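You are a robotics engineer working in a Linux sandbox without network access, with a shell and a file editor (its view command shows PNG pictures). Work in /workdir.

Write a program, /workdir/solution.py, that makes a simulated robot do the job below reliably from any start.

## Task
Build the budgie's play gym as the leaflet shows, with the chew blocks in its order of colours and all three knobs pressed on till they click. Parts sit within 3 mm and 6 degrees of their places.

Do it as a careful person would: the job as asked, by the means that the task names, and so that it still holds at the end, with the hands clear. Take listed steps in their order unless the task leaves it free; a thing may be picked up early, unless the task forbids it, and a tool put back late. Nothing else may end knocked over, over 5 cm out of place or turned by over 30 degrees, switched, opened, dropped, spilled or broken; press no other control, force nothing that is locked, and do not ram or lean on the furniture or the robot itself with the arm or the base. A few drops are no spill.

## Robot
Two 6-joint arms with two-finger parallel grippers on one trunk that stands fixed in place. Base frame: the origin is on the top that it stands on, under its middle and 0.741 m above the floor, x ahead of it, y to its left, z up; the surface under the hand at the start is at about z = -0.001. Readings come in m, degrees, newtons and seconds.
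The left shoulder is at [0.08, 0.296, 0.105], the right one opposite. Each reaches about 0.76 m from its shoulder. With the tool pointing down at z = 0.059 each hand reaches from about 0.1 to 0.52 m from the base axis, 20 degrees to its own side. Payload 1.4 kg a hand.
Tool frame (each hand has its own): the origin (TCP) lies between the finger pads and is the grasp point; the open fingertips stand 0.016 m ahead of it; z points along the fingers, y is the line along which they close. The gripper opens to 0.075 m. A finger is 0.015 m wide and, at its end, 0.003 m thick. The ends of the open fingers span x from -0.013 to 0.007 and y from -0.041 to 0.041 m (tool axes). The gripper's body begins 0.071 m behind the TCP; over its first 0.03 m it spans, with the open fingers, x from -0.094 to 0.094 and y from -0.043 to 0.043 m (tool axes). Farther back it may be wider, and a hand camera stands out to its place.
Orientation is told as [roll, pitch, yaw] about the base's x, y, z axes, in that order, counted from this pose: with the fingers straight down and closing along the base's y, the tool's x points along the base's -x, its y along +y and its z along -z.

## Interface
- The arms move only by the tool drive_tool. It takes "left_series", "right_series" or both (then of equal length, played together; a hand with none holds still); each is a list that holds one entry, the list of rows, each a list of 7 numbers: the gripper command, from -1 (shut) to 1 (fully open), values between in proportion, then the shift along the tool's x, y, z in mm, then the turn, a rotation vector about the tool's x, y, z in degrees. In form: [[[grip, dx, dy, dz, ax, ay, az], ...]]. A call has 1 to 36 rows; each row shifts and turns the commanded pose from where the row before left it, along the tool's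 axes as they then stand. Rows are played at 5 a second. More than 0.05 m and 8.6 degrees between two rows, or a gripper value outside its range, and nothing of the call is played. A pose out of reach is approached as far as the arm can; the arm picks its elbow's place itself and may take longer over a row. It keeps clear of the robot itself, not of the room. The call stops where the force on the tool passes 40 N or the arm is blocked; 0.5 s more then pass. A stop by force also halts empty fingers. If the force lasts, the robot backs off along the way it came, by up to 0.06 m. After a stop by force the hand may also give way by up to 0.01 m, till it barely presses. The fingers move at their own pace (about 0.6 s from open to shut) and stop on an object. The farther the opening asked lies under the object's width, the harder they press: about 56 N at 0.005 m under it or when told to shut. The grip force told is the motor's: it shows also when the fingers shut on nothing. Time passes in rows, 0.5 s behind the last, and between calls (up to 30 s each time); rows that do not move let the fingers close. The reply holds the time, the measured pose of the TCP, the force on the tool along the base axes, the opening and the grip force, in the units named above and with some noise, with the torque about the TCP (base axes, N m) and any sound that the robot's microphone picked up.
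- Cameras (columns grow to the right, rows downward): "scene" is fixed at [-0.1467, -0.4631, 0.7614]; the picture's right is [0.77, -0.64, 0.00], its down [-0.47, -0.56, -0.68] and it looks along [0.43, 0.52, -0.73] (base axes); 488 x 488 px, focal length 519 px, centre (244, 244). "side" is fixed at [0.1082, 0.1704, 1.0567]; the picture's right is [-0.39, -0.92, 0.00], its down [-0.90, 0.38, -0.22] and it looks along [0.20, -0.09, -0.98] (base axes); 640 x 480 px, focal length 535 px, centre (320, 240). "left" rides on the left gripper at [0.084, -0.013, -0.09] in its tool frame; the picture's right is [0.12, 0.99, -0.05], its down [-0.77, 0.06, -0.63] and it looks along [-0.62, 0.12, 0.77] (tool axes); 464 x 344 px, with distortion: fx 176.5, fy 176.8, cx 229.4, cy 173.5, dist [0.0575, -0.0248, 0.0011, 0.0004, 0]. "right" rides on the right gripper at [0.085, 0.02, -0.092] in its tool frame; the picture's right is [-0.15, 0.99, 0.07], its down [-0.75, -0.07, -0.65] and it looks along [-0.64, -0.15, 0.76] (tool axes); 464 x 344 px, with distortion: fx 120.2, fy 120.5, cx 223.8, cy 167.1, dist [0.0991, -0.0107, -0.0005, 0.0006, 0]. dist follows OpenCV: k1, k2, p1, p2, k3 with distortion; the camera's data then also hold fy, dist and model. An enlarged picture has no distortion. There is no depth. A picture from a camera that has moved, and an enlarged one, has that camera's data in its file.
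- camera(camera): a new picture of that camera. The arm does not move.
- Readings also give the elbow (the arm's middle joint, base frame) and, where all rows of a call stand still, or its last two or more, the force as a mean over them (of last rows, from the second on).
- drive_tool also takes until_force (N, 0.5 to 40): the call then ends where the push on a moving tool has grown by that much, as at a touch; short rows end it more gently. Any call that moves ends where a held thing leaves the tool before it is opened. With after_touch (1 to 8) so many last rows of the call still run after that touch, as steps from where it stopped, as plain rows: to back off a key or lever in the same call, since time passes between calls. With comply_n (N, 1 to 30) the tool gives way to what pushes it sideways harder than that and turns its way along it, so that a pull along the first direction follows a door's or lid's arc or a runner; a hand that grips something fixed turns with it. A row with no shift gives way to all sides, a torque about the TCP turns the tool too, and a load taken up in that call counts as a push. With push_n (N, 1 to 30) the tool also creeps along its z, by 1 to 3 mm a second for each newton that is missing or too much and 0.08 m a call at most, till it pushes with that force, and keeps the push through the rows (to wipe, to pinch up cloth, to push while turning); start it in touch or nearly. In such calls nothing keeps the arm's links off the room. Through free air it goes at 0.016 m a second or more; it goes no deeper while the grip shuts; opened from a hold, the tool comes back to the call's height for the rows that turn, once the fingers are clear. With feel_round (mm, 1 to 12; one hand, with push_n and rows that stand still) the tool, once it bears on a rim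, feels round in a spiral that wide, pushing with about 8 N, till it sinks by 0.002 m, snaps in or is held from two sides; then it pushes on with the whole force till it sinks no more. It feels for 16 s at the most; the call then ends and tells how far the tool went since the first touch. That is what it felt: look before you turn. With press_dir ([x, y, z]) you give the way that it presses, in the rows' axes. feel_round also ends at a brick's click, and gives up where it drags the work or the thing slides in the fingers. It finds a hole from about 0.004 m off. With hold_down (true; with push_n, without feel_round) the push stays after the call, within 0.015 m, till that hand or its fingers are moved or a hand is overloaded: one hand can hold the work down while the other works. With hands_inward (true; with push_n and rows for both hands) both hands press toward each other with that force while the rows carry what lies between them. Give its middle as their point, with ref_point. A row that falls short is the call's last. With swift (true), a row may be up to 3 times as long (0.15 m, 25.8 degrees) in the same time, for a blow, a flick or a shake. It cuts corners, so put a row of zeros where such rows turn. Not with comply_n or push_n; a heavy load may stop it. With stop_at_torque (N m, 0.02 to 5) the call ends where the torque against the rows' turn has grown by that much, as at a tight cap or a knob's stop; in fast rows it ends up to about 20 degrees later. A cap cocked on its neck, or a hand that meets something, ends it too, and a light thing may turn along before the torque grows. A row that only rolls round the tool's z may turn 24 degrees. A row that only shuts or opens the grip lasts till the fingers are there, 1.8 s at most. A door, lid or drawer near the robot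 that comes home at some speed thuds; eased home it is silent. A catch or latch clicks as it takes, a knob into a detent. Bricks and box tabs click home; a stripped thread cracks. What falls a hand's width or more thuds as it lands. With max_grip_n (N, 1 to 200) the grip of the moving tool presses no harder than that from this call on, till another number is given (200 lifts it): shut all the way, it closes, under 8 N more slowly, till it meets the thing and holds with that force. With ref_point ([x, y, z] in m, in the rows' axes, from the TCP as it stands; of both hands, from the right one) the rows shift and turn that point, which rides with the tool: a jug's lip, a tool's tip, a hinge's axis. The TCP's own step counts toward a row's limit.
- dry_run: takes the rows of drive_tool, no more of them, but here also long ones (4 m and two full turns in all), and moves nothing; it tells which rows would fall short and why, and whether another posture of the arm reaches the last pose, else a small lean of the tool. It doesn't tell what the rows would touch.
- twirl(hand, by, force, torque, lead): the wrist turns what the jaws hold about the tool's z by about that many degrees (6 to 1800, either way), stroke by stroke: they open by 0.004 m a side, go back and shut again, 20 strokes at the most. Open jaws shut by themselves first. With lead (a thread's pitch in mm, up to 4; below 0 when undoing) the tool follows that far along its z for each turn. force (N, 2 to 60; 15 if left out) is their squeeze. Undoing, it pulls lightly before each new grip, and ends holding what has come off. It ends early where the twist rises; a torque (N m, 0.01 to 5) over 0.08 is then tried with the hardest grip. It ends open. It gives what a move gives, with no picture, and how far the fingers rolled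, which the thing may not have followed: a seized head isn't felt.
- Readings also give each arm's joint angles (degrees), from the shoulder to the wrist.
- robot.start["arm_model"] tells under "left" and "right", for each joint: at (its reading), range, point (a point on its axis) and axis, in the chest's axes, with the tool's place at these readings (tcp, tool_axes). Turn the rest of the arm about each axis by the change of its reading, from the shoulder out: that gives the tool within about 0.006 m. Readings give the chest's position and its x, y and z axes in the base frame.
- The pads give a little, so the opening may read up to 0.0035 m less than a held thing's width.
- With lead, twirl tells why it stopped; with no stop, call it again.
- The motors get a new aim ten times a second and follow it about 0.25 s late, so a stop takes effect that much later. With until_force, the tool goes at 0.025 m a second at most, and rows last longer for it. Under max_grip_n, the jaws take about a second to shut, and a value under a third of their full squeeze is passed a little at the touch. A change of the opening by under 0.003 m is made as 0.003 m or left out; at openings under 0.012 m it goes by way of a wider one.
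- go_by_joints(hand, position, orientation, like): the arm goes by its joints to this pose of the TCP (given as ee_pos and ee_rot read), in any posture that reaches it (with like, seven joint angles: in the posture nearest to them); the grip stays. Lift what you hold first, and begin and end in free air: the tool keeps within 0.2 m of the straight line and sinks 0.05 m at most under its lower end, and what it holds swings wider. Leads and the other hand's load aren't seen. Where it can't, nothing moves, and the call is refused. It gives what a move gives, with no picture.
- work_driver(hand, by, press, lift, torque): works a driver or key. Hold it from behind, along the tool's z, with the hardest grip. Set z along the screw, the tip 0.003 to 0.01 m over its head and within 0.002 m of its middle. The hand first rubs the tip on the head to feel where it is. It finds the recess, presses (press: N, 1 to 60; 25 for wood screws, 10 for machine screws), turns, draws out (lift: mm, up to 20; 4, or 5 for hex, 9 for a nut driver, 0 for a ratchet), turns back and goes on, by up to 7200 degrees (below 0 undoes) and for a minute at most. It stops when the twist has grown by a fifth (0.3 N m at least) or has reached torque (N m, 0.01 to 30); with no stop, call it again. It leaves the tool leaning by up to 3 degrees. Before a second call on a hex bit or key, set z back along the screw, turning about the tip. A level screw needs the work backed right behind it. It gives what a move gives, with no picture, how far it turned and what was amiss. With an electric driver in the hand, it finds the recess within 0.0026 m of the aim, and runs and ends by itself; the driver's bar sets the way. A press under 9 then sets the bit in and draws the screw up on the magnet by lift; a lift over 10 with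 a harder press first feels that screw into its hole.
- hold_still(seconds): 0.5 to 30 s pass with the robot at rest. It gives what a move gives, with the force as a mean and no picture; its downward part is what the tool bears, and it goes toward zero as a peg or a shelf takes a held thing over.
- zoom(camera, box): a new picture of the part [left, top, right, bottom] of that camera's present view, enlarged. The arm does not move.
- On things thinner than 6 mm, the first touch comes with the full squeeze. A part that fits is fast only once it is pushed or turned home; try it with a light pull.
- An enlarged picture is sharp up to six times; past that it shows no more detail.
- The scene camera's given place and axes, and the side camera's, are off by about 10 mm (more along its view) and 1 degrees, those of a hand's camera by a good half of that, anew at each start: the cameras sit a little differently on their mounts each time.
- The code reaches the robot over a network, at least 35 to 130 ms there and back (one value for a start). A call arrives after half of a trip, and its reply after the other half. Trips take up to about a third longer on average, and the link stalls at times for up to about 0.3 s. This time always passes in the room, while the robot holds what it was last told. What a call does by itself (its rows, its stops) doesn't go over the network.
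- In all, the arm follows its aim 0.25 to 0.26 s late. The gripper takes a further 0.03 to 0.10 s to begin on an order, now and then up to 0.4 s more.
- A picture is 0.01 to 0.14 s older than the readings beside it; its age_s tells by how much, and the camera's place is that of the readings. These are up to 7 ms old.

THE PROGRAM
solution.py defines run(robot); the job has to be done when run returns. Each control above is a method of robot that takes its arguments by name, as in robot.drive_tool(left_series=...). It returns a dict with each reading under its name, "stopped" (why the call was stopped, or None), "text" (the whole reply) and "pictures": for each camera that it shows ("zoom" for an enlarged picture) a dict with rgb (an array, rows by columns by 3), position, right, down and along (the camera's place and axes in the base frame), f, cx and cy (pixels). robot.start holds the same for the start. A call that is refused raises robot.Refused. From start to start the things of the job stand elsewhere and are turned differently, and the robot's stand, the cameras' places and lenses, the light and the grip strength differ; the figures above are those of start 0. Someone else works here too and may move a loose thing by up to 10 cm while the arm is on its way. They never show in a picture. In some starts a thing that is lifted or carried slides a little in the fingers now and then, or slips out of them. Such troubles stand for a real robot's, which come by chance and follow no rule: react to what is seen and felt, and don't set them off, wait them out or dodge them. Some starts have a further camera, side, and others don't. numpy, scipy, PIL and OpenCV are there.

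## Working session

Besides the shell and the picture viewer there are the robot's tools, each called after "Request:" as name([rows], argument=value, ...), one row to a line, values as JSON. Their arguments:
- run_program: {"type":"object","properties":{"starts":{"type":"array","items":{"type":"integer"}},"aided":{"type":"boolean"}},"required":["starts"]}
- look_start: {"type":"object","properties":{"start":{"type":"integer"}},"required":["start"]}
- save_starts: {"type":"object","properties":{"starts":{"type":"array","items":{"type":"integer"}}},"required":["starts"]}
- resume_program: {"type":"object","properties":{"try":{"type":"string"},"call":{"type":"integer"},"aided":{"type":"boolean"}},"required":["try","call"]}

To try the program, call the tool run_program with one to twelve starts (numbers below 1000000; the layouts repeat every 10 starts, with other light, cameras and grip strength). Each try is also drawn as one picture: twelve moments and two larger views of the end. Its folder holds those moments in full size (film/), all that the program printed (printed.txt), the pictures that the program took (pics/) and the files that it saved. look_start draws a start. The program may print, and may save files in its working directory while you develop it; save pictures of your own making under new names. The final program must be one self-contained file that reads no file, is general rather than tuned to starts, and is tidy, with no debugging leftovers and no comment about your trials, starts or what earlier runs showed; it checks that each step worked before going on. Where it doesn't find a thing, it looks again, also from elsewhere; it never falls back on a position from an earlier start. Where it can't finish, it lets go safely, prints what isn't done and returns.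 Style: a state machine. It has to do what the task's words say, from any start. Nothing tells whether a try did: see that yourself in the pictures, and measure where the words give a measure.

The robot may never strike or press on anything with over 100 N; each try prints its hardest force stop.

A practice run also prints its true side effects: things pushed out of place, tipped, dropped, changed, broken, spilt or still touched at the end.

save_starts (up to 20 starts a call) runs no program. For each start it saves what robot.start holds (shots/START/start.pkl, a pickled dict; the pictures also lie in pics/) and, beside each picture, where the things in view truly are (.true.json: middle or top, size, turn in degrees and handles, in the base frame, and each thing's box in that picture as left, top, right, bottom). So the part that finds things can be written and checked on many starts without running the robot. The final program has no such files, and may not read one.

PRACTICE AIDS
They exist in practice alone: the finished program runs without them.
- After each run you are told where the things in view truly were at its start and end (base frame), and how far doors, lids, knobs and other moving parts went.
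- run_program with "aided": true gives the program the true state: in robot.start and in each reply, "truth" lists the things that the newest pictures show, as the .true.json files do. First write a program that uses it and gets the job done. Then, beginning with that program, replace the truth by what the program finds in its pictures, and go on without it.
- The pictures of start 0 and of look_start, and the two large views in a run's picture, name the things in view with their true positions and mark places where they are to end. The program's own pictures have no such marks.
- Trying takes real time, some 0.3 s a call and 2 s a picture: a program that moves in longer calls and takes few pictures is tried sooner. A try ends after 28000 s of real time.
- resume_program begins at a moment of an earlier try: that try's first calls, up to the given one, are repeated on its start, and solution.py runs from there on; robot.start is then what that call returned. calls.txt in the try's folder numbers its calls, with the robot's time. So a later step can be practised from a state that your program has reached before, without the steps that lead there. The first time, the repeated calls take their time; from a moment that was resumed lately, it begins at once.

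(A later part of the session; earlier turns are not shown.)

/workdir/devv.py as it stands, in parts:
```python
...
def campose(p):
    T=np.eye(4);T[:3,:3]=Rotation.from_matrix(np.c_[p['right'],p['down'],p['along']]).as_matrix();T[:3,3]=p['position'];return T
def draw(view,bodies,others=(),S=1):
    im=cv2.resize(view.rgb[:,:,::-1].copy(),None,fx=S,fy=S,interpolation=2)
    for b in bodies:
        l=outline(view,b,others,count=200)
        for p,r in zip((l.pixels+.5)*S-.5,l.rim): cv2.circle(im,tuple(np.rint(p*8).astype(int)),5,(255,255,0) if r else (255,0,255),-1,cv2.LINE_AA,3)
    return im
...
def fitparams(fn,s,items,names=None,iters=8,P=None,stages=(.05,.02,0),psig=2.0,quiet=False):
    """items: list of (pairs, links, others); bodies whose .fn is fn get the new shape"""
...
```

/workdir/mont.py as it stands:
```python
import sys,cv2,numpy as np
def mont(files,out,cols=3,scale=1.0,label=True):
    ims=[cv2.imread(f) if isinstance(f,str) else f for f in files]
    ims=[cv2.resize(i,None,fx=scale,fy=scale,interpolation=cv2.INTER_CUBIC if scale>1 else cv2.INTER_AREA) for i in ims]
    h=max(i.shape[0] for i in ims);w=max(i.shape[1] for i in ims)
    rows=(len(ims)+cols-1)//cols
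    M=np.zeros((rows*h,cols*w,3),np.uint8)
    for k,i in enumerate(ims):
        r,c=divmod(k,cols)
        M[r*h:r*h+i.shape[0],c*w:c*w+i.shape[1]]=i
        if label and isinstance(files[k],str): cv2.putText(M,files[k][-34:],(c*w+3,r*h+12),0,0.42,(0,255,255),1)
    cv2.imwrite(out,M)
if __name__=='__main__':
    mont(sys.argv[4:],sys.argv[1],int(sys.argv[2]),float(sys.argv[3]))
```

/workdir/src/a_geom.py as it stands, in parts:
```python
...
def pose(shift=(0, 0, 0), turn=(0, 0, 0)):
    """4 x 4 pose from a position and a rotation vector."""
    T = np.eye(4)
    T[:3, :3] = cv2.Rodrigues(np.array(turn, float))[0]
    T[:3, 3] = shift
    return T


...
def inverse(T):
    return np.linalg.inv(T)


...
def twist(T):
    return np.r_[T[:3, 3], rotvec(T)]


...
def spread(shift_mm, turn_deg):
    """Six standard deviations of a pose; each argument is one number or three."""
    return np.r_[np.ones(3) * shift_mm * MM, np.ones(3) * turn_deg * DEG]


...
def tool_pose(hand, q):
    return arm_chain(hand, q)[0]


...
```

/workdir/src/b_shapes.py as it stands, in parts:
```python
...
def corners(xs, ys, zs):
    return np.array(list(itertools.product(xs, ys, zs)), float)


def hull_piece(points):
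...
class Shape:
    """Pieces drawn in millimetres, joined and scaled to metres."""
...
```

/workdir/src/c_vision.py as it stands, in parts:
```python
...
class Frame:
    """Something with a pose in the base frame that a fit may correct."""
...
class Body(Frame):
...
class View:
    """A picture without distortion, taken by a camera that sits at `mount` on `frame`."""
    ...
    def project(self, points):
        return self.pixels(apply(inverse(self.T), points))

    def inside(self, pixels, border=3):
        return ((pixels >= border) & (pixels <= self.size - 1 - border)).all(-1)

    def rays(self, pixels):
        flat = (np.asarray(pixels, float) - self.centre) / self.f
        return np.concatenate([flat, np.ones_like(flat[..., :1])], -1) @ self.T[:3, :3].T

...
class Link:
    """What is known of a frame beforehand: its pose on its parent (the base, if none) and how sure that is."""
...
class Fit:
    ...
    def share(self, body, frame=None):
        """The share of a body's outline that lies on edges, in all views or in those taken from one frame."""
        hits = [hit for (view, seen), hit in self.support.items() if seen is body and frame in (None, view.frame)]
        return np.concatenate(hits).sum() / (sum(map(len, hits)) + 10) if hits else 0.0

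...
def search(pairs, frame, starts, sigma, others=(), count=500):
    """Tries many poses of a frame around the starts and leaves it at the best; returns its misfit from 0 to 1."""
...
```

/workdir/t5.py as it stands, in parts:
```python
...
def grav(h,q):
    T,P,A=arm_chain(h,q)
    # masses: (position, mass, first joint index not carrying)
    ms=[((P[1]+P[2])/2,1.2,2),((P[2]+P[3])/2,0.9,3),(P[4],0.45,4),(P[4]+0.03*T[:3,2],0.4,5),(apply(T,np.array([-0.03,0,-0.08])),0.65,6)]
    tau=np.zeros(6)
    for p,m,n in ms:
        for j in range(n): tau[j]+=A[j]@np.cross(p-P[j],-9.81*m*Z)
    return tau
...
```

Request:
run_program(starts=[120,121,122,123,124,125,126,127,128,129], aided=true)

```text
start 120: the program ran to its end; ended at 101 s after 100 calls; force stops 0; side effects: none; picture: runs/009_start120/film.png
truly, at the start (base frame, m): play gym board middle [0.304, 0.16, 0.015], turned -174.0 degrees; swing post middle [0.485, 0.461, 0.103], turned -79.0 degrees; swing post middle [0.47, 0.34, 0.103], turned 99.0 degrees; top beam middle [0.214, 0.35, 0.006], turned 170.0 degrees; yellow swing middle [0.394, -0.272, 0.009], turned -78.0 degrees; ladder side middle [0.422, 0.407, 0.054], turned 83.0 degrees; ladder side middle [0.371, 0.413, 0.054], turned 83.0 degrees; ladder rung middle [0.162, 0.004, 0.006], turned -96.0 degrees; ladder rung middle [0.256, -0.044, 0.006], turned -99.0 degrees; ladder rung middle [0.204, -0.138, 0.006], turned -90.0 degrees; chew post middle [0.477, 0.4, 0.065], turned -113.0 degrees; orange chew block middle [0.447, -0.07, 0.009], turned -83.0 degrees; blue chew block middle [0.345, -0.116, 0.009], turned -23.0 degrees; green chew block middle [0.183, -0.315, 0.009], turned 71.0 degrees; pink chew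 block middle [0.502, -0.142, 0.009], turned -118.0 degrees; treat cup middle [0.398, -0.167, 0.017], turned -155.0 degrees
truly, at the end (base frame, m): play gym board middle [0.304, 0.16, 0.015], turned -174.0 degrees; swing post middle [0.485, 0.461, 0.103], turned -79.0 degrees; swing post middle [0.47, 0.34, 0.103], turned 99.0 degrees; top beam middle [0.214, 0.35, 0.006], turned 170.0 degrees; yellow swing middle [0.394, -0.272, 0.009], turned -78.0 degrees; ladder side middle [0.422, 0.407, 0.054], turned 83.0 degrees; ladder side middle [0.371, 0.413, 0.054], turned 83.0 degrees; ladder rung middle [0.162, 0.004, 0.006], turned -96.0 degrees; ladder rung middle [0.256, -0.044, 0.006], turned -99.0 degrees; ladder rung middle [0.204, -0.138, 0.006], turned -90.0 degrees; chew post middle [0.477, 0.4, 0.065], turned -113.0 degrees; orange chew block middle [0.447, -0.07, 0.009], turned -83.0 degrees; blue chew block middle [0.345, -0.116, 0.009], turned -23.0 degrees; green chew block middle [0.183, -0.315, 0.009], turned 71.0 degrees; pink chew block middle [0.502, -0.142, 0.009], turned -118.0 degrees; treat cup middle [0.398, -0.167, 0.017], turned -155.0 degrees

start 121: the program ran to its end; ended at 100 s after 100 calls; force stops 0; side effects: none; picture: runs/009_start121/film.png
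truly, at the start (base frame, m): play gym board middle [0.39, -0.235, 0.013], turned -69.0 degrees; swing post middle [0.438, 0.143, 0.095], turned 66.0 degrees; swing post middle [0.468, 0.034, 0.095], turned -122.0 degrees; top beam middle [0.144, -0.107, 0.004], turned -23.0 degrees; yellow swing middle [0.548, -0.481, 0.008], turned -52.0 degrees; ladder side middle [0.403, 0.075, 0.05], turned 105.0 degrees; ladder side middle [0.358, 0.062, 0.05], turned 105.0 degrees; ladder rung middle [0.252, -0.38, 0.005], turned -85.0 degrees; ladder rung middle [0.341, -0.453, 0.005], turned -58.0 degrees; ladder rung middle [0.414, -0.547, 0.005], turned -37.0 degrees; chew post middle [0.453, 0.088, 0.059], turned 86.0 degrees; orange chew block middle [0.546, -0.305, 0.007], turned -128.0 degrees; blue chew block middle [0.208, -0.582, 0.007], turned -78.0 degrees; green chew block middle [0.535, -0.372, 0.007], turned -72.0 degrees; pink chew block middle [0.189, -0.334, 0.007], turned 160.0 degrees; treat cup middle [0.406, -0.709, 0.015], turned -165.0 degrees
truly, at the end (base frame, m): play gym board middle [0.39, -0.235, 0.013], turned -69.0 degrees; swing post middle [0.438, 0.143, 0.095], turned 66.0 degrees; swing post middle [0.468, 0.034, 0.095], turned -122.0 degrees; top beam middle [0.144, -0.107, 0.004], turned -23.0 degrees; yellow swing middle [0.548, -0.481, 0.008], turned -52.0 degrees; ladder side middle [0.403, 0.075, 0.05], turned 105.0 degrees; ladder side middle [0.358, 0.062, 0.05], turned 105.0 degrees; ladder rung middle [0.252, -0.38, 0.005], turned -85.0 degrees; ladder rung middle [0.341, -0.453, 0.005], turned -58.0 degrees; ladder rung middle [0.414, -0.547, 0.005], turned -37.0 degrees; chew post middle [0.453, 0.088, 0.059], turned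 86.0 degrees; orange chew block middle [0.546, -0.305, 0.007], turned -128.0 degrees; blue chew block middle [0.208, -0.582, 0.007], turned -78.0 degrees; green chew block middle [0.535, -0.372, 0.007], turned -72.0 degrees; pink chew block middle [0.189, -0.334, 0.007], turned 160.0 degrees; treat cup middle [0.406, -0.709, 0.015], turned -165.0 degrees

start 122: the program ran to its end; ended at 102 s after 100 calls; force stops 0; side effects: none; picture: runs/009_start122/film.png
truly, at the start (base frame, m): play gym board middle [0.247, 0.053, 0.013], turned -121.0 degrees; swing post middle [0.487, 0.243, 0.096], turned 108.0 degrees; swing post middle [0.501, 0.298, 0.096], turned 71.0 degrees; top beam middle [0.236, 0.301, 0.005], turned 133.0 degrees; yellow swing middle [0.403, -0.354, 0.008], turned -99.0 degrees; ladder side middle [0.451, 0.311, 0.05], turned 76.0 degrees; ladder side middle [0.405, 0.323, 0.05], turned 76.0 degrees; ladder rung middle [0.188, -0.157, 0.006], turned -80.0 degrees; ladder rung middle [0.304, -0.188, 0.006], turned -97.0 degrees; ladder rung middle [0.251, -0.254, 0.006], turned -78.0 degrees; chew post middle [0.516, 0.353, 0.06], turned 151.0 degrees; blue chew block middle [0.447, -0.146, 0.008], turned -107.0 degrees; orange chew block middle [0.43, -0.061, 0.008], turned 71.0 degrees; green chew block middle [0.346, -0.106, 0.008], turned 110.0 degrees; pink chew block middle [0.05, -0.109, 0.008], turned -100.0 degrees; treat cup middle [0.318, -0.311, 0.015], turned -110.0 degrees
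truly, at the end (base frame, m): play gym board middle [0.247, 0.053, 0.013], turned -121.0 degrees; swing post middle [0.487, 0.243, 0.096], turned 108.0 degrees; swing post middle [0.501, 0.298, 0.096], turned 71.0 degrees; top beam middle [0.236, 0.301, 0.005], turned 133.0 degrees; yellow swing middle [0.403, -0.354, 0.008], turned -99.0 degrees; ladder side middle [0.451, 0.311, 0.05], turned 76.0 degrees; ladder side middle [0.405, 0.323, 0.05], turned 76.0 degrees; ladder rung middle [0.188, -0.157, 0.006], turned -80.0 degrees; ladder rung middle [0.304, -0.188, 0.006], turned -97.0 degrees; ladder rung middle [0.251, -0.254, 0.006], turned -78.0 degrees; chew post middle [0.516, 0.353, 0.06], turned 151.0 degrees; blue chew block middle [0.447, -0.146, 0.008], turned -107.0 degrees; orange chew block middle [0.43, -0.061, 0.008], turned 71.0 degrees; green chew block middle [0.346, -0.106, 0.008], turned 110.0 degrees; pink chew block middle [0.05, -0.109, 0.008], turned -100.0 degrees; treat cup middle [0.318, -0.311, 0.015], turned -110.0 degrees

start 123: the program ran to its end; ended at 100 s after 100 calls; force stops 0; side effects: none; picture: runs/009_start123/film.png
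truly, at the start (base frame, m): play gym board middle [0.349, 0.093, 0.007], turned -106.0 degrees; swing post middle [0.55, 0.273, 0.099], turned -58.0 degrees; swing post middle [0.567, 0.334, 0.099], turned 131.0 degrees; top beam middle [0.329, 0.441, -0.003], turned 154.0 degrees; yellow swing middle [0.379, -0.319, 0.001], turned -123.0 degrees; ladder side middle [0.511, 0.35, 0.048], turned 75.0 degrees; ladder side middle [0.46, 0.364, 0.048], turned 75.0 degrees; ladder rung middle [0.161, 0.037, -0.002], turned -90.0 degrees; ladder rung middle [0.293, -0.122, -0.002], turned -106.0 degrees; ladder rung middle [0.287, -0.186, -0.002], turned -93.0 degrees; chew post middle [0.584, 0.396, 0.059], turned 7.0 degrees; blue chew block middle [0.181, 0.112, 0.0], turned 104.0 degrees; orange chew block middle [0.24, -0.318, 0.0], turned 58.0 degrees; green chew block middle [0.299, -0.253, 0.0], turned -96.0 degrees; pink chew block middle [0.49, 0.062, 0.0], turned -105.0 degrees; treat cup middle [0.514, 0.152, 0.009], turned 24.0 degrees
truly, at the end (base frame, m): play gym board middle [0.349, 0.093, 0.007], turned -106.0 degrees; swing post middle [0.55, 0.273, 0.099], turned -58.0 degrees; swing post middle [0.567, 0.334, 0.099], turned 131.0 degrees; top beam middle [0.329, 0.441, -0.003], turned 154.0 degrees; yellow swing middle [0.379, -0.319, 0.001], turned -123.0 degrees; ladder side middle [0.511, 0.35, 0.048], turned 75.0 degrees; ladder side middle [0.46, 0.364, 0.048], turned 75.0 degrees; ladder rung middle [0.161, 0.037, -0.002], turned -90.0 degrees; ladder rung middle [0.293, -0.122, -0.002], turned -106.0 degrees; ladder rung middle [0.287, -0.186, -0.002], turned -93.0 degrees; chew post middle [0.584, 0.396, 0.059], turned 7.0 degrees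; blue chew block middle [0.181, 0.112, 0.0], turned 104.0 degrees; orange chew block middle [0.24, -0.318, 0.0], turned 58.0 degrees; green chew block middle [0.299, -0.253, 0.0], turned -96.0 degrees; pink chew block middle [0.49, 0.062, 0.0], turned -105.0 degrees; treat cup middle [0.514, 0.152, 0.009], turned 24.0 degrees

start 124: the program ran to its end; ended at 106 s after 100 calls; force stops 0; side effects: none; picture: runs/009_start124/film.png
truly, at the start (base frame, m): play gym board middle [0.36, 0.182, 0.009], turned -116.0 degrees; swing post middle [0.59, 0.502, 0.096], turned 13.0 degrees; swing post middle [0.564, 0.448, 0.096], turned 25.0 degrees; top beam middle [0.519, 0.202, 0.0], turned 85.0 degrees; yellow swing middle [0.359, -0.195, 0.003], turned -76.0 degrees; ladder side middle [0.514, 0.472, 0.048], turned 64.0 degrees; ladder side middle [0.469, 0.493, 0.048], turned 64.0 degrees; ladder rung middle [0.282, -0.005, 0.0], turned -97.0 degrees; ladder rung middle [0.256, -0.042, 0.0], turned -117.0 degrees; ladder rung middle [0.24, -0.089, 0.0], turned -95.0 degrees; chew post middle [0.538, 0.394, 0.058], turned 115.0 degrees; blue chew block middle [0.443, -0.081, 0.003], turned -137.0 degrees; orange chew block middle [0.345, -0.081, 0.003], turned 157.0 degrees; green chew block middle [0.464, 0.083, 0.003], turned 153.0 degrees; pink chew block middle [0.501, -0.151, 0.003], turned 70.0 degrees; treat cup middle [0.134, 0.158, 0.011], turned -12.0 degrees
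truly, at the end (base frame, m): play gym board middle [0.36, 0.182, 0.009], turned -116.0 degrees; swing post middle [0.59, 0.502, 0.096], turned 13.0 degrees; swing post middle [0.564, 0.448, 0.096], turned 25.0 degrees; top beam middle [0.519, 0.202, 0.0], turned 85.0 degrees; yellow swing middle [0.359, -0.195, 0.003], turned -76.0 degrees; ladder side middle [0.514, 0.472, 0.048], turned 64.0 degrees; ladder side middle [0.469, 0.493, 0.048], turned 64.0 degrees; ladder rung middle [0.282, -0.005, 0.0], turned -97.0 degrees; ladder rung middle [0.256, -0.042, 0.0], turned -117.0 degrees; ladder rung middle [0.24, -0.089, 0.0], turned -95.0 degrees; chew post middle [0.538, 0.394, 0.058], turned 115.0 degrees; blue chew block middle [0.443, -0.081, 0.003], turned -137.0 degrees; orange chew block middle [0.345, -0.081, 0.003], turned 157.0 degrees; green chew block middle [0.464, 0.083, 0.003], turned 153.0 degrees; pink chew block middle [0.501, -0.151, 0.003], turned 70.0 degrees; treat cup middle [0.134, 0.158, 0.011], turned -12.0 degrees

start 125: the program ran to its end; ended at 100 s after 100 calls; force stops 0; side effects: none; picture: runs/009_start125/film.png
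truly, at the start (base frame, m): play gym board middle [0.224, 0.109, 0.004], turned 168.0 degrees; swing post middle [0.544, 0.472, 0.087], turned -89.0 degrees; swing post middle [0.531, 0.36, 0.087], turned -73.0 degrees; top beam middle [0.23, 0.423, -0.004], turned 159.0 degrees; yellow swing middle [0.441, -0.232, 0.0], turned -97.0 degrees; ladder side middle [0.486, 0.422, 0.041], turned 83.0 degrees; ladder side middle [0.439, 0.427, 0.041], turned 83.0 degrees; ladder rung middle [0.268, -0.032, -0.003], turned -110.0 degrees; ladder rung middle [0.216, -0.082, -0.003], turned -81.0 degrees; ladder rung middle [0.209, -0.188, -0.003], turned -124.0 degrees; chew post middle [0.538, 0.416, 0.051], turned -11.0 degrees; orange chew block middle [0.562, -0.127, -0.001], turned -85.0 degrees; blue chew block middle [0.309, -0.155, -0.001], turned -163.0 degrees; green chew block middle [0.384, -0.139, -0.001], turned 82.0 degrees; pink chew block middle [0.49, -0.114, -0.001], turned 156.0 degrees; treat cup middle [0.121, -0.044, 0.006], turned -56.0 degrees
truly, at the end (base frame, m): play gym board middle [0.224, 0.109, 0.004], turned 168.0 degrees; swing post middle [0.544, 0.472, 0.087], turned -89.0 degrees; swing post middle [0.531, 0.36, 0.087], turned -73.0 degrees; top beam middle [0.23, 0.423, -0.004], turned 159.0 degrees; yellow swing middle [0.441, -0.232, 0.0], turned -97.0 degrees; ladder side middle [0.486, 0.422, 0.041], turned 83.0 degrees; ladder side middle [0.439, 0.427, 0.041], turned 83.0 degrees; ladder rung middle [0.268, -0.032, -0.003], turned -110.0 degrees; ladder rung middle [0.216, -0.082, -0.003], turned -81.0 degrees; ladder rung middle [0.209, -0.188, -0.003], turned -124.0 degrees; chew post middle [0.538, 0.416, 0.051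], turned -11.0 degrees; orange chew block middle [0.562, -0.127, -0.001], turned -85.0 degrees; blue chew block middle [0.309, -0.155, -0.001], turned -163.0 degrees; green chew block middle [0.384, -0.139, -0.001], turned 82.0 degrees; pink chew block middle [0.49, -0.114, -0.001], turned 156.0 degrees; treat cup middle [0.121, -0.044, 0.006], turned -56.0 degrees

start 126: the program ran to its end; ended at 104 s after 100 calls; force stops 0; side effects: none; picture: runs/009_start126/film.png
truly, at the start (base frame, m): play gym board middle [0.334, -0.186, 0.009], turned -96.0 degrees; swing post middle [0.447, 0.118, 0.099], turned 134.0 degrees; swing post middle [0.435, -0.005, 0.099], turned -57.0 degrees; top beam middle [0.1, -0.066, 0.0], turned 111.0 degrees; yellow swing middle [0.462, -0.593, 0.004], turned -132.0 degrees; ladder side middle [0.385, 0.062, 0.049], turned 84.0 degrees; ladder side middle [0.334, 0.067, 0.049], turned 84.0 degrees; ladder rung middle [0.257, -0.405, 0.001], turned -88.0 degrees; ladder rung middle [0.34, -0.456, 0.001], turned -84.0 degrees; ladder rung middle [0.355, -0.489, 0.001], turned -77.0 degrees; chew post middle [0.441, 0.057, 0.06], turned 123.0 degrees; orange chew block middle [0.647, -0.497, 0.003], turned -158.0 degrees; blue chew block middle [0.463, -0.139, 0.003], turned 100.0 degrees; green chew block middle [0.182, -0.217, 0.003], turned 171.0 degrees; pink chew block middle [0.434, -0.428, 0.003], turned -130.0 degrees; treat cup middle [0.246, -0.522, 0.011], turned 18.0 degrees
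truly, at the end (base frame, m): play gym board middle [0.334, -0.186, 0.009], turned -96.0 degrees; swing post middle [0.447, 0.118, 0.099], turned 134.0 degrees; swing post middle [0.435, -0.005, 0.099], turned -57.0 degrees; top beam middle [0.1, -0.066, 0.0], turned 111.0 degrees; yellow swing middle [0.462, -0.593, 0.004], turned -132.0 degrees; ladder side middle [0.385, 0.062, 0.049], turned 84.0 degrees; ladder side middle [0.334, 0.067, 0.049], turned 84.0 degrees; ladder rung middle [0.257, -0.405, 0.001], turned -88.0 degrees; ladder rung middle [0.34, -0.456, 0.001], turned -84.0 degrees; ladder rung middle [0.355, -0.489, 0.001], turned -77.0 degrees; chew post middle [0.441, 0.057, 0.06], turned 123.0 degrees; orange chew block middle [0.647, -0.497, 0.003], turned -158.0 degrees; blue chew block middle [0.463, -0.139, 0.003], turned 100.0 degrees; green chew block middle [0.182, -0.217, 0.003], turned 171.0 degrees; pink chew block middle [0.434, -0.428, 0.003], turned -130.0 degrees; treat cup middle [0.246, -0.522, 0.011], turned 18.0 degrees

start 127: the program ran to its end; ended at 98 s after 100 calls; force stops 0; side effects: none; picture: runs/009_start127/film.png
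truly, at the start (base frame, m): play gym board middle [0.344, 0.089, 0.013], turned -103.0 degrees; swing post middle [0.519, 0.313, 0.099], turned -146.0 degrees; swing post middle [0.493, 0.259, 0.099], turned 129.0 degrees; top beam middle [0.203, 0.303, 0.004], turned -84.0 degrees; yellow swing middle [0.388, -0.318, 0.008], turned -64.0 degrees; ladder side middle [0.47, 0.337, 0.052], turned 64.0 degrees; ladder side middle [0.426, 0.359, 0.052], turned 64.0 degrees; ladder rung middle [0.309, -0.102, 0.005], turned -126.0 degrees; ladder rung middle [0.25, -0.14, 0.005], turned -92.0 degrees; ladder rung middle [0.264, -0.192, 0.005], turned -99.0 degrees; chew post middle [0.545, 0.367, 0.062], turned 59.0 degrees; orange chew block middle [0.395, -0.175, 0.007], turned -122.0 degrees; blue chew block middle [0.023, -0.086, 0.007], turned 116.0 degrees; green chew block middle [0.25, -0.244, 0.007], turned 44.0 degrees; pink chew block middle [0.166, 0.01, 0.007], turned 124.0 degrees; treat cup middle [0.146, -0.148, 0.015], turned 8.0 degrees
truly, at the end (base frame, m): play gym board middle [0.344, 0.089, 0.013], turned -103.0 degrees; swing post middle [0.519, 0.313, 0.099], turned -146.0 degrees; swing post middle [0.493, 0.259, 0.099], turned 129.0 degrees; top beam middle [0.203, 0.303, 0.004], turned -84.0 degrees; yellow swing middle [0.388, -0.318, 0.008], turned -64.0 degrees; ladder side middle [0.47, 0.337, 0.052], turned 64.0 degrees; ladder side middle [0.426, 0.359, 0.052], turned 64.0 degrees; ladder rung middle [0.309, -0.102, 0.005], turned -126.0 degrees; ladder rung middle [0.25, -0.14, 0.005], turned -92.0 degrees; ladder rung middle [0.264, -0.192, 0.005], turned -99.0 degrees; chew post middle [0.545, 0.367, 0.062], turned 59.0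 degrees; orange chew block middle [0.395, -0.175, 0.007], turned -122.0 degrees; blue chew block middle [0.023, -0.086, 0.007], turned 116.0 degrees; green chew block middle [0.25, -0.244, 0.007], turned 44.0 degrees; pink chew block middle [0.166, 0.01, 0.007], turned 124.0 degrees; treat cup middle [0.146, -0.148, 0.015], turned 8.0 degrees

start 128: the program ran to its end; ended at 99 s after 100 calls; force stops 0; side effects: none; picture: runs/009_start128/film.png
truly, at the start (base frame, m): play gym board middle [0.376, 0.131, 0.014], turned -109.0 degrees; swing post middle [0.477, 0.358, 0.098], turned -45.0 degrees; swing post middle [0.453, 0.305, 0.098], turned 82.0 degrees; top beam middle [0.202, 0.283, 0.005], turned -129.0 degrees; yellow swing middle [0.43, -0.293, 0.009], turned -119.0 degrees; ladder side middle [0.429, 0.38, 0.052], turned 65.0 degrees; ladder side middle [0.385, 0.4, 0.052], turned 65.0 degrees; ladder rung middle [0.21, -0.039, 0.006], turned -87.0 degrees; ladder rung middle [0.302, -0.099, 0.006], turned -99.0 degrees; ladder rung middle [0.201, -0.177, 0.006], turned -124.0 degrees; chew post middle [0.502, 0.411, 0.062], turned -128.0 degrees; orange chew block middle [0.544, -0.131, 0.008], turned 16.0 degrees; blue chew block middle [0.189, 0.178, 0.008], turned 110.0 degrees; green chew block middle [0.295, -0.202, 0.008], turned -179.0 degrees; pink chew block middle [0.303, -0.3, 0.008], turned -96.0 degrees; treat cup middle [0.091, 0.045, 0.016], turned 130.0 degrees
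truly, at the end (base frame, m): play gym board middle [0.376, 0.131, 0.014], turned -109.0 degrees; swing post middle [0.477, 0.358, 0.098], turned -45.0 degrees; swing post middle [0.453, 0.305, 0.098], turned 82.0 degrees; top beam middle [0.202, 0.283, 0.005], turned -129.0 degrees; yellow swing middle [0.43, -0.293, 0.009], turned -119.0 degrees; ladder side middle [0.429, 0.38, 0.052], turned 65.0 degrees; ladder side middle [0.385, 0.4, 0.052], turned 65.0 degrees; ladder rung middle [0.21, -0.039, 0.006], turned -87.0 degrees; ladder rung middle [0.302, -0.099, 0.006], turned -99.0 degrees; ladder rung middle [0.201, -0.177, 0.006], turned -124.0 degrees; chew post middle [0.502, 0.411, 0.062], turned -128.0 degrees; orange chew block middle [0.544, -0.131, 0.008], turned 16.0 degrees; blue chew block middle [0.189, 0.178, 0.008], turned 110.0 degrees; green chew block middle [0.295, -0.202, 0.008], turned -179.0 degrees; pink chew block middle [0.303, -0.3, 0.008], turned -96.0 degrees; treat cup middle [0.091, 0.045, 0.016], turned 130.0 degrees

start 129: the program ran to its end; ended at 100 s after 100 calls; force stops 0; side effects: none; picture: runs/009_start129/film.png
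truly, at the start (base frame, m): play gym board middle [0.247, -0.117, 0.01], turned -173.0 degrees; swing post middle [0.432, 0.19, 0.098], turned -8.0 degrees; swing post middle [0.462, 0.071, 0.098], turned 52.0 degrees; top beam middle [0.129, 0.114, 0.0], turned 179.0 degrees; yellow swing middle [0.464, -0.497, 0.004], turned -130.0 degrees; ladder side middle [0.392, 0.117, 0.049], turned 104.0 degrees; ladder side middle [0.343, 0.104, 0.049], turned 104.0 degrees; ladder rung middle [0.289, -0.27, 0.001], turned -91.0 degrees; ladder rung middle [0.307, -0.375, 0.001], turned -106.0 degrees; ladder rung middle [0.371, -0.437, 0.001], turned -90.0 degrees; chew post middle [0.447, 0.13, 0.06], turned -175.0 degrees; blue chew block middle [0.262, -0.47, 0.004], turned 86.0 degrees; orange chew block middle [0.242, -0.388, 0.004], turned 135.0 degrees; green chew block middle [0.154, -0.582, 0.004], turned 88.0 degrees; pink chew block middle [0.394, -0.605, 0.004], turned -110.0 degrees; treat cup middle [0.139, -0.453, 0.012], turned -79.0 degrees
truly, at the end (base frame, m): play gym board middle [0.247, -0.117, 0.01], turned -173.0 degrees; swing post middle [0.432, 0.19, 0.098], turned -8.0 degrees; swing post middle [0.462, 0.071, 0.098], turned 52.0 degrees; top beam middle [0.129, 0.114, 0.0], turned 179.0 degrees; yellow swing middle [0.464, -0.497, 0.004], turned -130.0 degrees; ladder side middle [0.392, 0.117, 0.049], turned 104.0 degrees; ladder side middle [0.343, 0.104, 0.049], turned 104.0 degrees; ladder rung middle [0.289, -0.27, 0.001], turned -91.0 degrees; ladder rung middle [0.307, -0.375, 0.001], turned -106.0 degrees; ladder rung middle [0.371, -0.437, 0.001], turned -90.0 degrees; chew post middle [0.447, 0.13, 0.06], turned -175.0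 degrees; blue chew block middle [0.262, -0.47, 0.004], turned 86.0 degrees; orange chew block middle [0.242, -0.388, 0.004], turned 135.0 degrees; green chew block middle [0.154, -0.582, 0.004], turned 88.0 degrees; pink chew block middle [0.394, -0.605, 0.004], turned -110.0 degrees; treat cup middle [0.139, -0.453, 0.012], turned -79.0 degrees
```

```bash
cd /workdir && cat > t11.py <<'E'
__name__='x'
exec(open('t5.py').read())
rows=[]
for n in range(120,130):
    st,o,log=pickle.load(open(f'runs/009_start{n}/out.pkl','rb'))
    if n==120:
        for k,qp,qc,q1,q2,f in log[6:15]: print(k,'moved',(q1-qp)/DEG,'off',(qc-q1)/DEG,'creep',(q2-q1)/DEG)
    txt=''
    for j in range(6):
        A=[];b=[];ks=[]
        for k,qp,qc,q1,q2,f in log:
            d=np.sign(q2-qp)[j]
            if abs(q2-qp)[j]>.08*DEG: t=grav('right',q2)[j];A.append([d,t,d*abs(t),d*(k%3>0)]);b.append((qc-q2)[j]/DEG)
        A=np.array(A);b=np.array(b);x=np.linalg.solve(A.T@A+1e-2*np.eye(4),A.T@b);txt+=' %s %.2f|'%(x,(A@x-b).std())
    print(n,txt)
E
python t11.py
```

```text
0 moved [  9.93  17.47 -13.33  -8.79  -0.21 -41.12] off [ 0.41  1.07 -1.29 -0.82 -0.24 -2.42] creep [ 0.01  0.03 -0.13 -0.01  0.04 -1.49]
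1 moved [ 0.37  0.28 -0.46 -0.04  0.01 -0.03] off [ 0.36  0.89 -1.05 -0.85 -0.46 -1.  ] creep [ 0.07 -0.    0.    0.   -0.   -0.03]
2 moved [ 0.25 -0.05  0.02 -0.07 -0.04  0.05] off [ 0.11  1.13 -1.19 -0.86 -0.67 -1.17] creep [0. 0. 0. 0. 0. 0.]
3 moved [-0.25  2.67  1.86 -2.56  1.48  0.95] off [-0.03  1.13  0.42 -1.15  1.27  1.14] creep [ 0.01  0.03  0.15 -0.49  0.51  0.41]
4 moved [-0.11  0.22 -0.06 -0.04  0.25  0.39] off [-0.31  1.09  0.71 -0.83  0.7   0.6 ] creep [ 0.01 -0.03  0.06 -0.07  0.09  0.11]
5 moved [-0.23  0.53  0.17 -0.26 -0.04 -0.03] off [-0.4   0.82  0.71 -0.84  0.84  0.83] creep [-0.05  0.02  0.02 -0.04 -0.    0.05]
0 moved [ -5.91  16.53 -26.76  -1.88  -2.23  51.01] off [-0.27  1.65 -2.14 -0.19 -0.89  2.44] creep [-0.01  0.14 -0.31 -0.02  0.02  1.47]
1 moved [-0.16  0.58 -0.82 -0.03 -0.38  0.24] off [-0.46  1.32 -1.4  -0.25 -0.92  1.09] creep [-0.08  0.05 -0.08  0.06 -0.11  0.13]
2 moved [-0.41  0.01 -0.   -0.   -0.34  0.12] off [-0.3   1.63 -1.46 -0.55 -0.68  1.22] creep [-0.   -0.01  0.1  -0.07 -0.06  0.4 ]
120  [0.33 0.   0.   0.03] 0.13| [ 0.2  -0.    0.13  0.01] 0.16| [ 0.99 -0.11 -0.01 -0.25] 0.56| [ 0.93 -0.65 -0.84  0.04] 0.32| [ 0.62 -1.31  1.45 -0.14] 0.15| [ 0.69 -6.84 -1.24 -0.08] 0.39|
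121  [0.23 0.   0.   0.26] 0.20| [-0.13 -0.01  0.18 -0.15] 0.51| [ 0.78 -0.01 -0.02 -0.26] 0.58| [ 0.84 -1.01 -0.78 -0.12] 0.16| [ 0.51 -5.95 -2.21 -0.11] 0.31| [ 0.91  0.2  -0.23 -0.11] 0.17|
122  [0.31 0.   0.   0.07] 0.16| [ 0.22 -0.01  0.12 -0.03] 0.17| [-0.27 -0.04  0.22 -0.37] 0.44| [ 0.59  0.65  0.73 -0.19] 0.37| [ 0.55 -2.35 -1.03 -0.1 ] 0.15| [ 0.65 -5.43 -1.96 -0.1 ] 0.37|
123  [0.21 0.   0.   0.15] 0.12| [ 0.26 -0.01  0.13  0.04] 0.16| [ 1.13 -0.05 -0.03 -0.1 ] 0.16| [ 0.55 -0.07  0.29 -0.09] 0.19| [ 0.28 -3.22  1.1   0.11] 0.28| [ 0.74 -1.17 -0.28 -0.08] 0.26|
124  [0.21 0.   0.   0.23] 0.16| [ 0.37 -0.02  0.11  0.04] 0.17| [-0.82 -0.05  0.36 -0.14] 0.17| [ 0.62  0.56  0.82 -0.14] 0.20| [0.45 1.44 2.22 0.18] 0.28| [ 0.9  -0.9   0.82 -0.11] 0.21|
125  [0.36 0.   0.   0.14] 0.19| [ 0.17 -0.    0.15  0.04] 0.18| [ 0.31 -0.07  0.1  -0.04] 0.40| [0.64 0.61 0.95 0.01] 0.19| [ 0.63 -2.15 -1.7   0.11] 0.24| [ 0.7  -1.68  1.64 -0.07] 0.13|
126  [0.4  0.   0.   0.14] 0.24| [ 0.57 -0.05  0.07 -0.14] 0.66| [ 0.48 -0.07  0.08  0.06] 0.27| [ 0.47 -1.09 -0.55 -0.05] 0.36| [ 0.37 -4.13  0.52  0.17] 0.37| [ 0.65 -2.41  1.37 -0.02] 0.23|
127  [0.35 0.   0.   0.1 ] 0.15| [ 0.16  0.    0.16 -0.08] 0.17| [ 2.35 -0.12 -0.25 -0.19] 0.57| [ 0.68 -0.46 -0.32 -0.04] 0.21| [ 0.62 -0.8   1.18 -0.27] 0.32| [ 0.67 -1.05  1.1  -0.05] 0.08|
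128  [0.22 0.   0.   0.18] 0.14| [0.06 0.   0.14 0.13] 0.18| [ 0.4  -0.09  0.11 -0.04] 0.20| [0.66 0.24 0.33 0.02] 0.18| [ 0.69 -0.15  0.36  0.05] 0.10| [ 0.76 -3.64 -2.95 -0.16] 0.30|
129  [0.27 0.   0.   0.09] 0.19| [ 0.36 -0.02  0.11  0.1 ] 0.14| [ 0.92 -0.07 -0.01  0.  ] 0.12| [ 0.58  0.82  1.01 -0.09] 0.22| [ 0.37 -1.34  2.39  0.04] 0.28| [ 0.65  0.15 -0.11  0.19] 0.21|
```

```bash
cd /workdir && cat >> src/b_shapes.py <<'E'


def finger_pieces(t0=2.5, z1=-2, t1=5.5, t2=15, t3=23, b0=-4.5, b1=-22, b2=-48, f1=7, f3=7, g1=0, g2=1, g3=2, z3=-50, g0=0, side=1):
    k = (-28 - z1) / (z3 - z1)
    stations = [(16, b0, 7, g0, t0), (z1, b1, f1, g1, t1), (-28, b2, f1 + k * (f3 - f1), g2, t2), (z3, -97, f3, g3, t3)]
    rings = [corners((back, front), (side * inner, side * outer), (z,)) for z, back, front, inner, outer in stations]
    pieces = [hull_piece(np.vstack(pair)) for pair in zip(rings, rings[1:])]
    return [(edges[(edges[:, 0, 2] != edges[:, 1, 2]) | (edges[:, 0, 2] == 16)], clouds) for edges, clouds in pieces]
E
cat > t12.py <<'E'
exec(open('devv.py').read())
MIR=np.diag([1.,-1,1,1])
items=[];meta=[]
sh=Shape(finger_pieces())
for n in range(120,130):
    st,o,log=pickle.load(open(f'runs/009_start{n}/out.pkl','rb'))
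    for h in HANDS:
        F=Frame(np.eye(4));pairs=[]
        for x in o:
            if x['cam']==h and x['name']=='finger':
                v=View(x['zoom'],F,inverse(tool_pose(h,x['q']))@campose(x['zoom']))
                B=[Body('f',sh,M@pose([0,x['w']/2,0])) for M in(np.eye(4),MIR)]
                for b in B: b.fn=finger_pieces
                v.blockers=[];pairs+=[(v,b) for b in B]
        c=search(pairs,F,[np.eye(4)],spread(7,.4))
        L=[Link(F,spread(30,.7),mean=np.eye(4))];f=Fit(pairs,L,stages=(.05,.02,0))
        items.append((pairs,L,()));meta.append((n,h,c,[x['w'] for x in o if x['cam']==h and x['name']=='finger']))
P=fitparams(finger_pieces,1,items,'t0 z1 t1 t2 t3 b0 b1 b2 f1 f3 g1 g2 g3 g0'.split(),iters=10,stages=(.03,.01,0))
ims=[]
for (pairs,L,_),m in zip(items,meta):
    f=Fit(pairs,L,stages=(.01,0));print(m,twist(L[0].frame.T)/spread(1,1),np.sqrt(np.diag(f.covariance))/spread(1,1),'%.2f'%np.mean([f.share(b) for v,b in pairs]))
for pairs,L,_ in items[:4]:
    for k in (0,2,4): ims.append(draw(pairs[k][0],[pairs[k][1],pairs[k+1][1]]))
mont(ims,'v/a.png',3)
E
python t12.py
```

```text
finger_pieces share 0.57 min 0.07 n 120 t0=2.03(0.07), z1=-8.32(0.25), t1=8.06(0.09), t2=16.39(0.07), t3=25.70(0.10), b0=-4.63(0.19), b1=-25.57(0.26), b2=-44.85(0.26), f1=6.93(0.11), f3=9.20(0.12), g1=1.11(0.04), g2=3.28(0.05), g3=5.26(0.09), g0=-0.25(0.04)
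(120, 'left', np.float64(0.39349958957440045), [0.0751, 0.04, 0.0159]) [-4.94  0.18 14.51 -3.36 -5.16 -0.81] [0.15 0.06 0.21 0.11 0.15 0.11] 0.59
(120, 'right', np.float64(0.4168082957729404), [0.0751, 0.04, 0.0159]) [ 5.56  2.99 -2.66  1.94  0.38  0.3 ] [0.21 0.04 0.32 0.09 0.2  0.11] 0.53
(121, 'left', np.float64(0.39500086175622506), [0.0751, 0.04, 0.0159]) [ 0.57 -2.55  4.73 -1.78 -4.64 -0.78] [0.16 0.06 0.25 0.1  0.16 0.1 ] 0.61
(121, 'right', np.float64(0.4714499583012769), [0.0751, 0.04, 0.0159]) [ 4.6   4.2  -6.98 -0.05 -4.39  1.64] [0.2  0.06 0.33 0.11 0.2  0.12] 0.50
(122, 'left', np.float64(0.33827075297545084), [0.075, 0.04, 0.0161]) [ 1.41  0.64  0.78 -1.84 -5.16  0.03] [0.15 0.05 0.23 0.09 0.14 0.09] 0.68
(122, 'right', np.float64(0.4515926692694417), [0.075, 0.04, 0.0161]) [ 4.55 -0.76 -5.31  0.8  -0.4  -1.29] [0.18 0.05 0.3  0.11 0.25 0.1 ] 0.50
(123, 'left', np.float64(0.4172518174498642), [0.0749, 0.0402, 0.016]) [ 1.48  2.35  7.31 -2.62 -4.71 -0.78] [0.18 0.05 0.27 0.13 0.16 0.13] 0.54
(123, 'right', np.float64(0.40221837893290546), [0.0749, 0.0402, 0.016]) [ 5.32 -2.92  1.56  1.77  0.52  0.33] [0.17 0.04 0.27 0.08 0.22 0.11] 0.52
(124, 'left', np.float64(0.4323672117457528), [0.0749, 0.0399, 0.0158]) [ 7.4   7.83 -1.17 -0.01 -3.68 -0.7 ] [0.2  0.05 0.34 0.13 0.19 0.12] 0.46
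(124, 'right', np.float64(0.4290714907099832), [0.0749, 0.0399, 0.0158]) [ 3.75 -1.46  7.08  0.99 -1.07 -0.47] [0.19 0.05 0.26 0.09 0.23 0.12] 0.52
(125, 'left', np.float64(0.4031741355243457), [0.075, 0.0401, 0.016]) [ 6.61 -1.11  5.22 -1.97 -5.57 -0.48] [0.19 0.05 0.26 0.1  0.17 0.12] 0.60
(125, 'right', np.float64(0.41189933677047125), [0.075, 0.0401, 0.016]) [ 0.3  -1.95 -0.97  1.51 -0.16  0.59] [0.18 0.04 0.28 0.08 0.23 0.1 ] 0.51
(126, 'left', np.float64(0.39819907014415407), [0.075, 0.04, 0.0161]) [-0.   -2.97 -4.31 -1.13 -4.51 -0.37] [0.15 0.05 0.3  0.11 0.16 0.13] 0.68
(126, 'right', np.float64(0.40600921298995063), [0.075, 0.04, 0.0161]) [ 0.44 -2.19 -0.07  0.48 -5.87 -0.02] [0.18 0.05 0.28 0.09 0.16 0.13] 0.57
(127, 'left', np.float64(0.34936642063791645), [0.075, 0.04, 0.0161]) [ 0.41 -3.9   7.2  -2.43 -4.77 -0.98] [0.15 0.06 0.22 0.11 0.18 0.1 ] 0.60
(127, 'right', np.float64(0.4707063901689722), [0.075, 0.04, 0.0161]) [-7.8   2.79  5.73 -0.34 -5.55  1.26] [0.18 0.06 0.29 0.09 0.15 0.13] 0.46
(128, 'left', np.float64(0.3920280019145018), [0.075, 0.04, 0.016]) [-0.27  1.67 -1.63 -0.93 -3.38 -0.92] [0.15 0.05 0.26 0.1  0.13 0.11] 0.63
(128, 'right', np.float64(0.4939380353580776), [0.075, 0.04, 0.016]) [-5.71 -2.16  6.45  0.18 -6.24  1.38] [0.15 0.06 0.28 0.1  0.17 0.13] 0.48
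(129, 'left', np.float64(0.4453708522919489), [0.0749, 0.04, 0.0158]) [-2.61 -5.48  8.06 -2.24 -5.33 -0.69] [0.14 0.06 0.21 0.1  0.14 0.1 ] 0.64
(129, 'right', np.float64(0.41223649885006536), [0.0749, 0.04, 0.0158]) [ 5.74 -3.7   3.22  0.1  -5.42 -0.87] [0.15 0.05 0.26 0.11 0.17 0.12] 0.61
```

View /workdir/v/a.png

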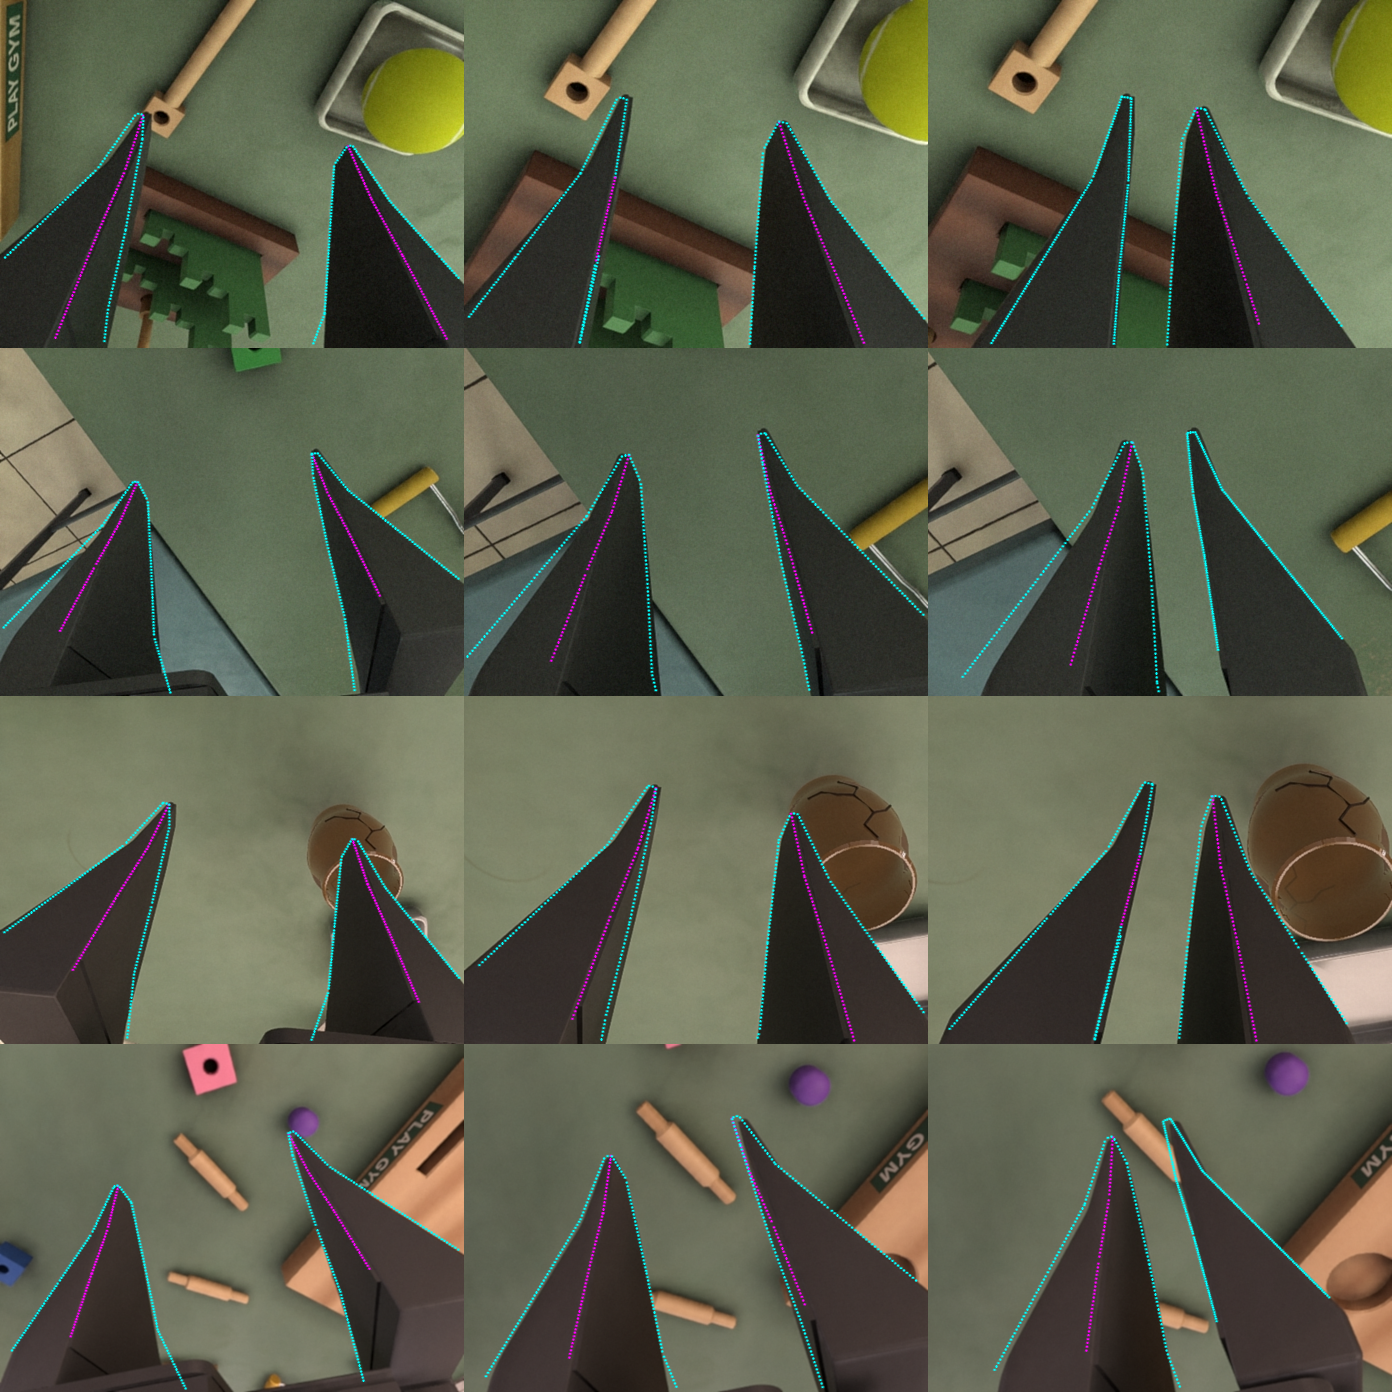

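```bash
cd /workdir && cat > t13.py <<'E'
exec(open('devv.py').read())
S=12;im=np.full((80*S,150*S,3),255,np.uint8);init={}
for y in range(-30,121,5): cv2.line(im,((y+30)*S,0),((y+30)*S,2000),(220,220,220) if y%10 else (180,180,180))
for z in range(20,-60,-5): cv2.line(im,(0,(20-z)*S),(2000,(20-z)*S),(220,220,220) if z%10 else (180,180,180));cv2.putText(im,str(z),(0,(20-z)*S),0,.4,0)
for n in range(120,130):
    st,o,log=pickle.load(open(f'runs/009_start{n}/out.pkl','rb'))
    for h in HANDS:
        F=Frame(np.eye(4));D=[]
        for x in o:
            if x['cam']==h and x['name']=='finger':
                v=View(x['zoom'],F,inverse(tool_pose(h,x['q']))@campose(x['zoom']));g=cv2.GaussianBlur(v.rgb,(0,0),1.2).astype(float)
                for sg in(-1,1):
                    p=np.rint(v.project([7*MM,sg*(x['w']/2+.004),-.027])).astype(int)
                    if not v.inside(p): continue
                    ref=g[p[1],p[0]];m=(g.max(2)<ref.max()*1.25+6).astype(np.uint8);m=cv2.morphologyEx(m,cv2.MORPH_OPEN,np.ones((3,3)))
                    lab=cv2.connectedComponents(m)[1];m=(lab==lab[p[1],p[0]]).astype(np.uint8)
                    c=max(cv2.findContours(m,0,1)[0],key=len)[:,0].astype(float)
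                    r=v.rays(c);e=v.T[:3,3];P=e+r*(0.007-e[0])/r[:,:1]
                    sc=P[:,2]-10*(abs(P[:,1]-sg*x['w']/2)>.008)
                    D.append((v,sg,x['w'],c,c[sc.argmax()]))
        def res(t):
            F.T=pose(t[:3]*MM,t[3:]*DEG);return np.r_[np.concatenate([v.project([.007,sg*(w/2+.001),.016])-tip for v,sg,w,c,tip in D]),t[3:]/[.6,.1,.6]]
        if len(D)<6: continue
        r=least_squares(res,np.zeros(6));res(r.x)
        if r.cost>40: continue
        print(n,h,r.x,'%.1f'%r.cost);init[n,h]=F.T
        for v,sg,w,c,tip in D:
            r=v.rays(c);e=v.T[:3,3];P=(e+r*(0.007-e[0])/r[:,:1]-[0,sg*w/2,0])/MM;col=(255,0,0) if h=='left' else(0,0,255)
            for p in P[(P[:,1]*sg>-1)&(abs(P[:,1])<30)]: cv2.circle(im,(int((p[1]+30)*S),int((20-p[2])*S)),0,col)
            if w>.07:
                Q=(e+r*(sg*w/2-e[1])/r[:,1:2])/MM
                for p in Q[(P[:,1]*sg<0)&(abs(Q).max(1)<100)]: cv2.circle(im,(int((p[0]+140)*S),int((20-p[2])*S)),0,col)
cv2.imwrite('v/a.png',im);pickle.dump(init,open('finit.pkl','wb'))
E
python t13.py
```

```text
120 right [ 3.09  2.19 -0.28 -0.12  0.    0.03] 6.0
122 left [ 0.42 -0.13  1.26 -0.07 -0.    0.38] 7.3
122 right [ 0.98 -0.86 -3.78  0.   -0.   -0.33] 10.0
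123 left [ 2.31  1.23  5.59 -0.14  0.    0.57] 11.3
127 right [-7.74  1.93  7.87  0.48 -0.    0.11] 17.6
128 left [-0.84  1.21 -1.19  0.09  0.    0.06] 7.6
128 right [-7.9  -2.9  12.02 -0.2   0.   -1.07] 19.5
129 left [-0.04 -6.73  4.6   0.05 -0.    0.21] 2.7
```

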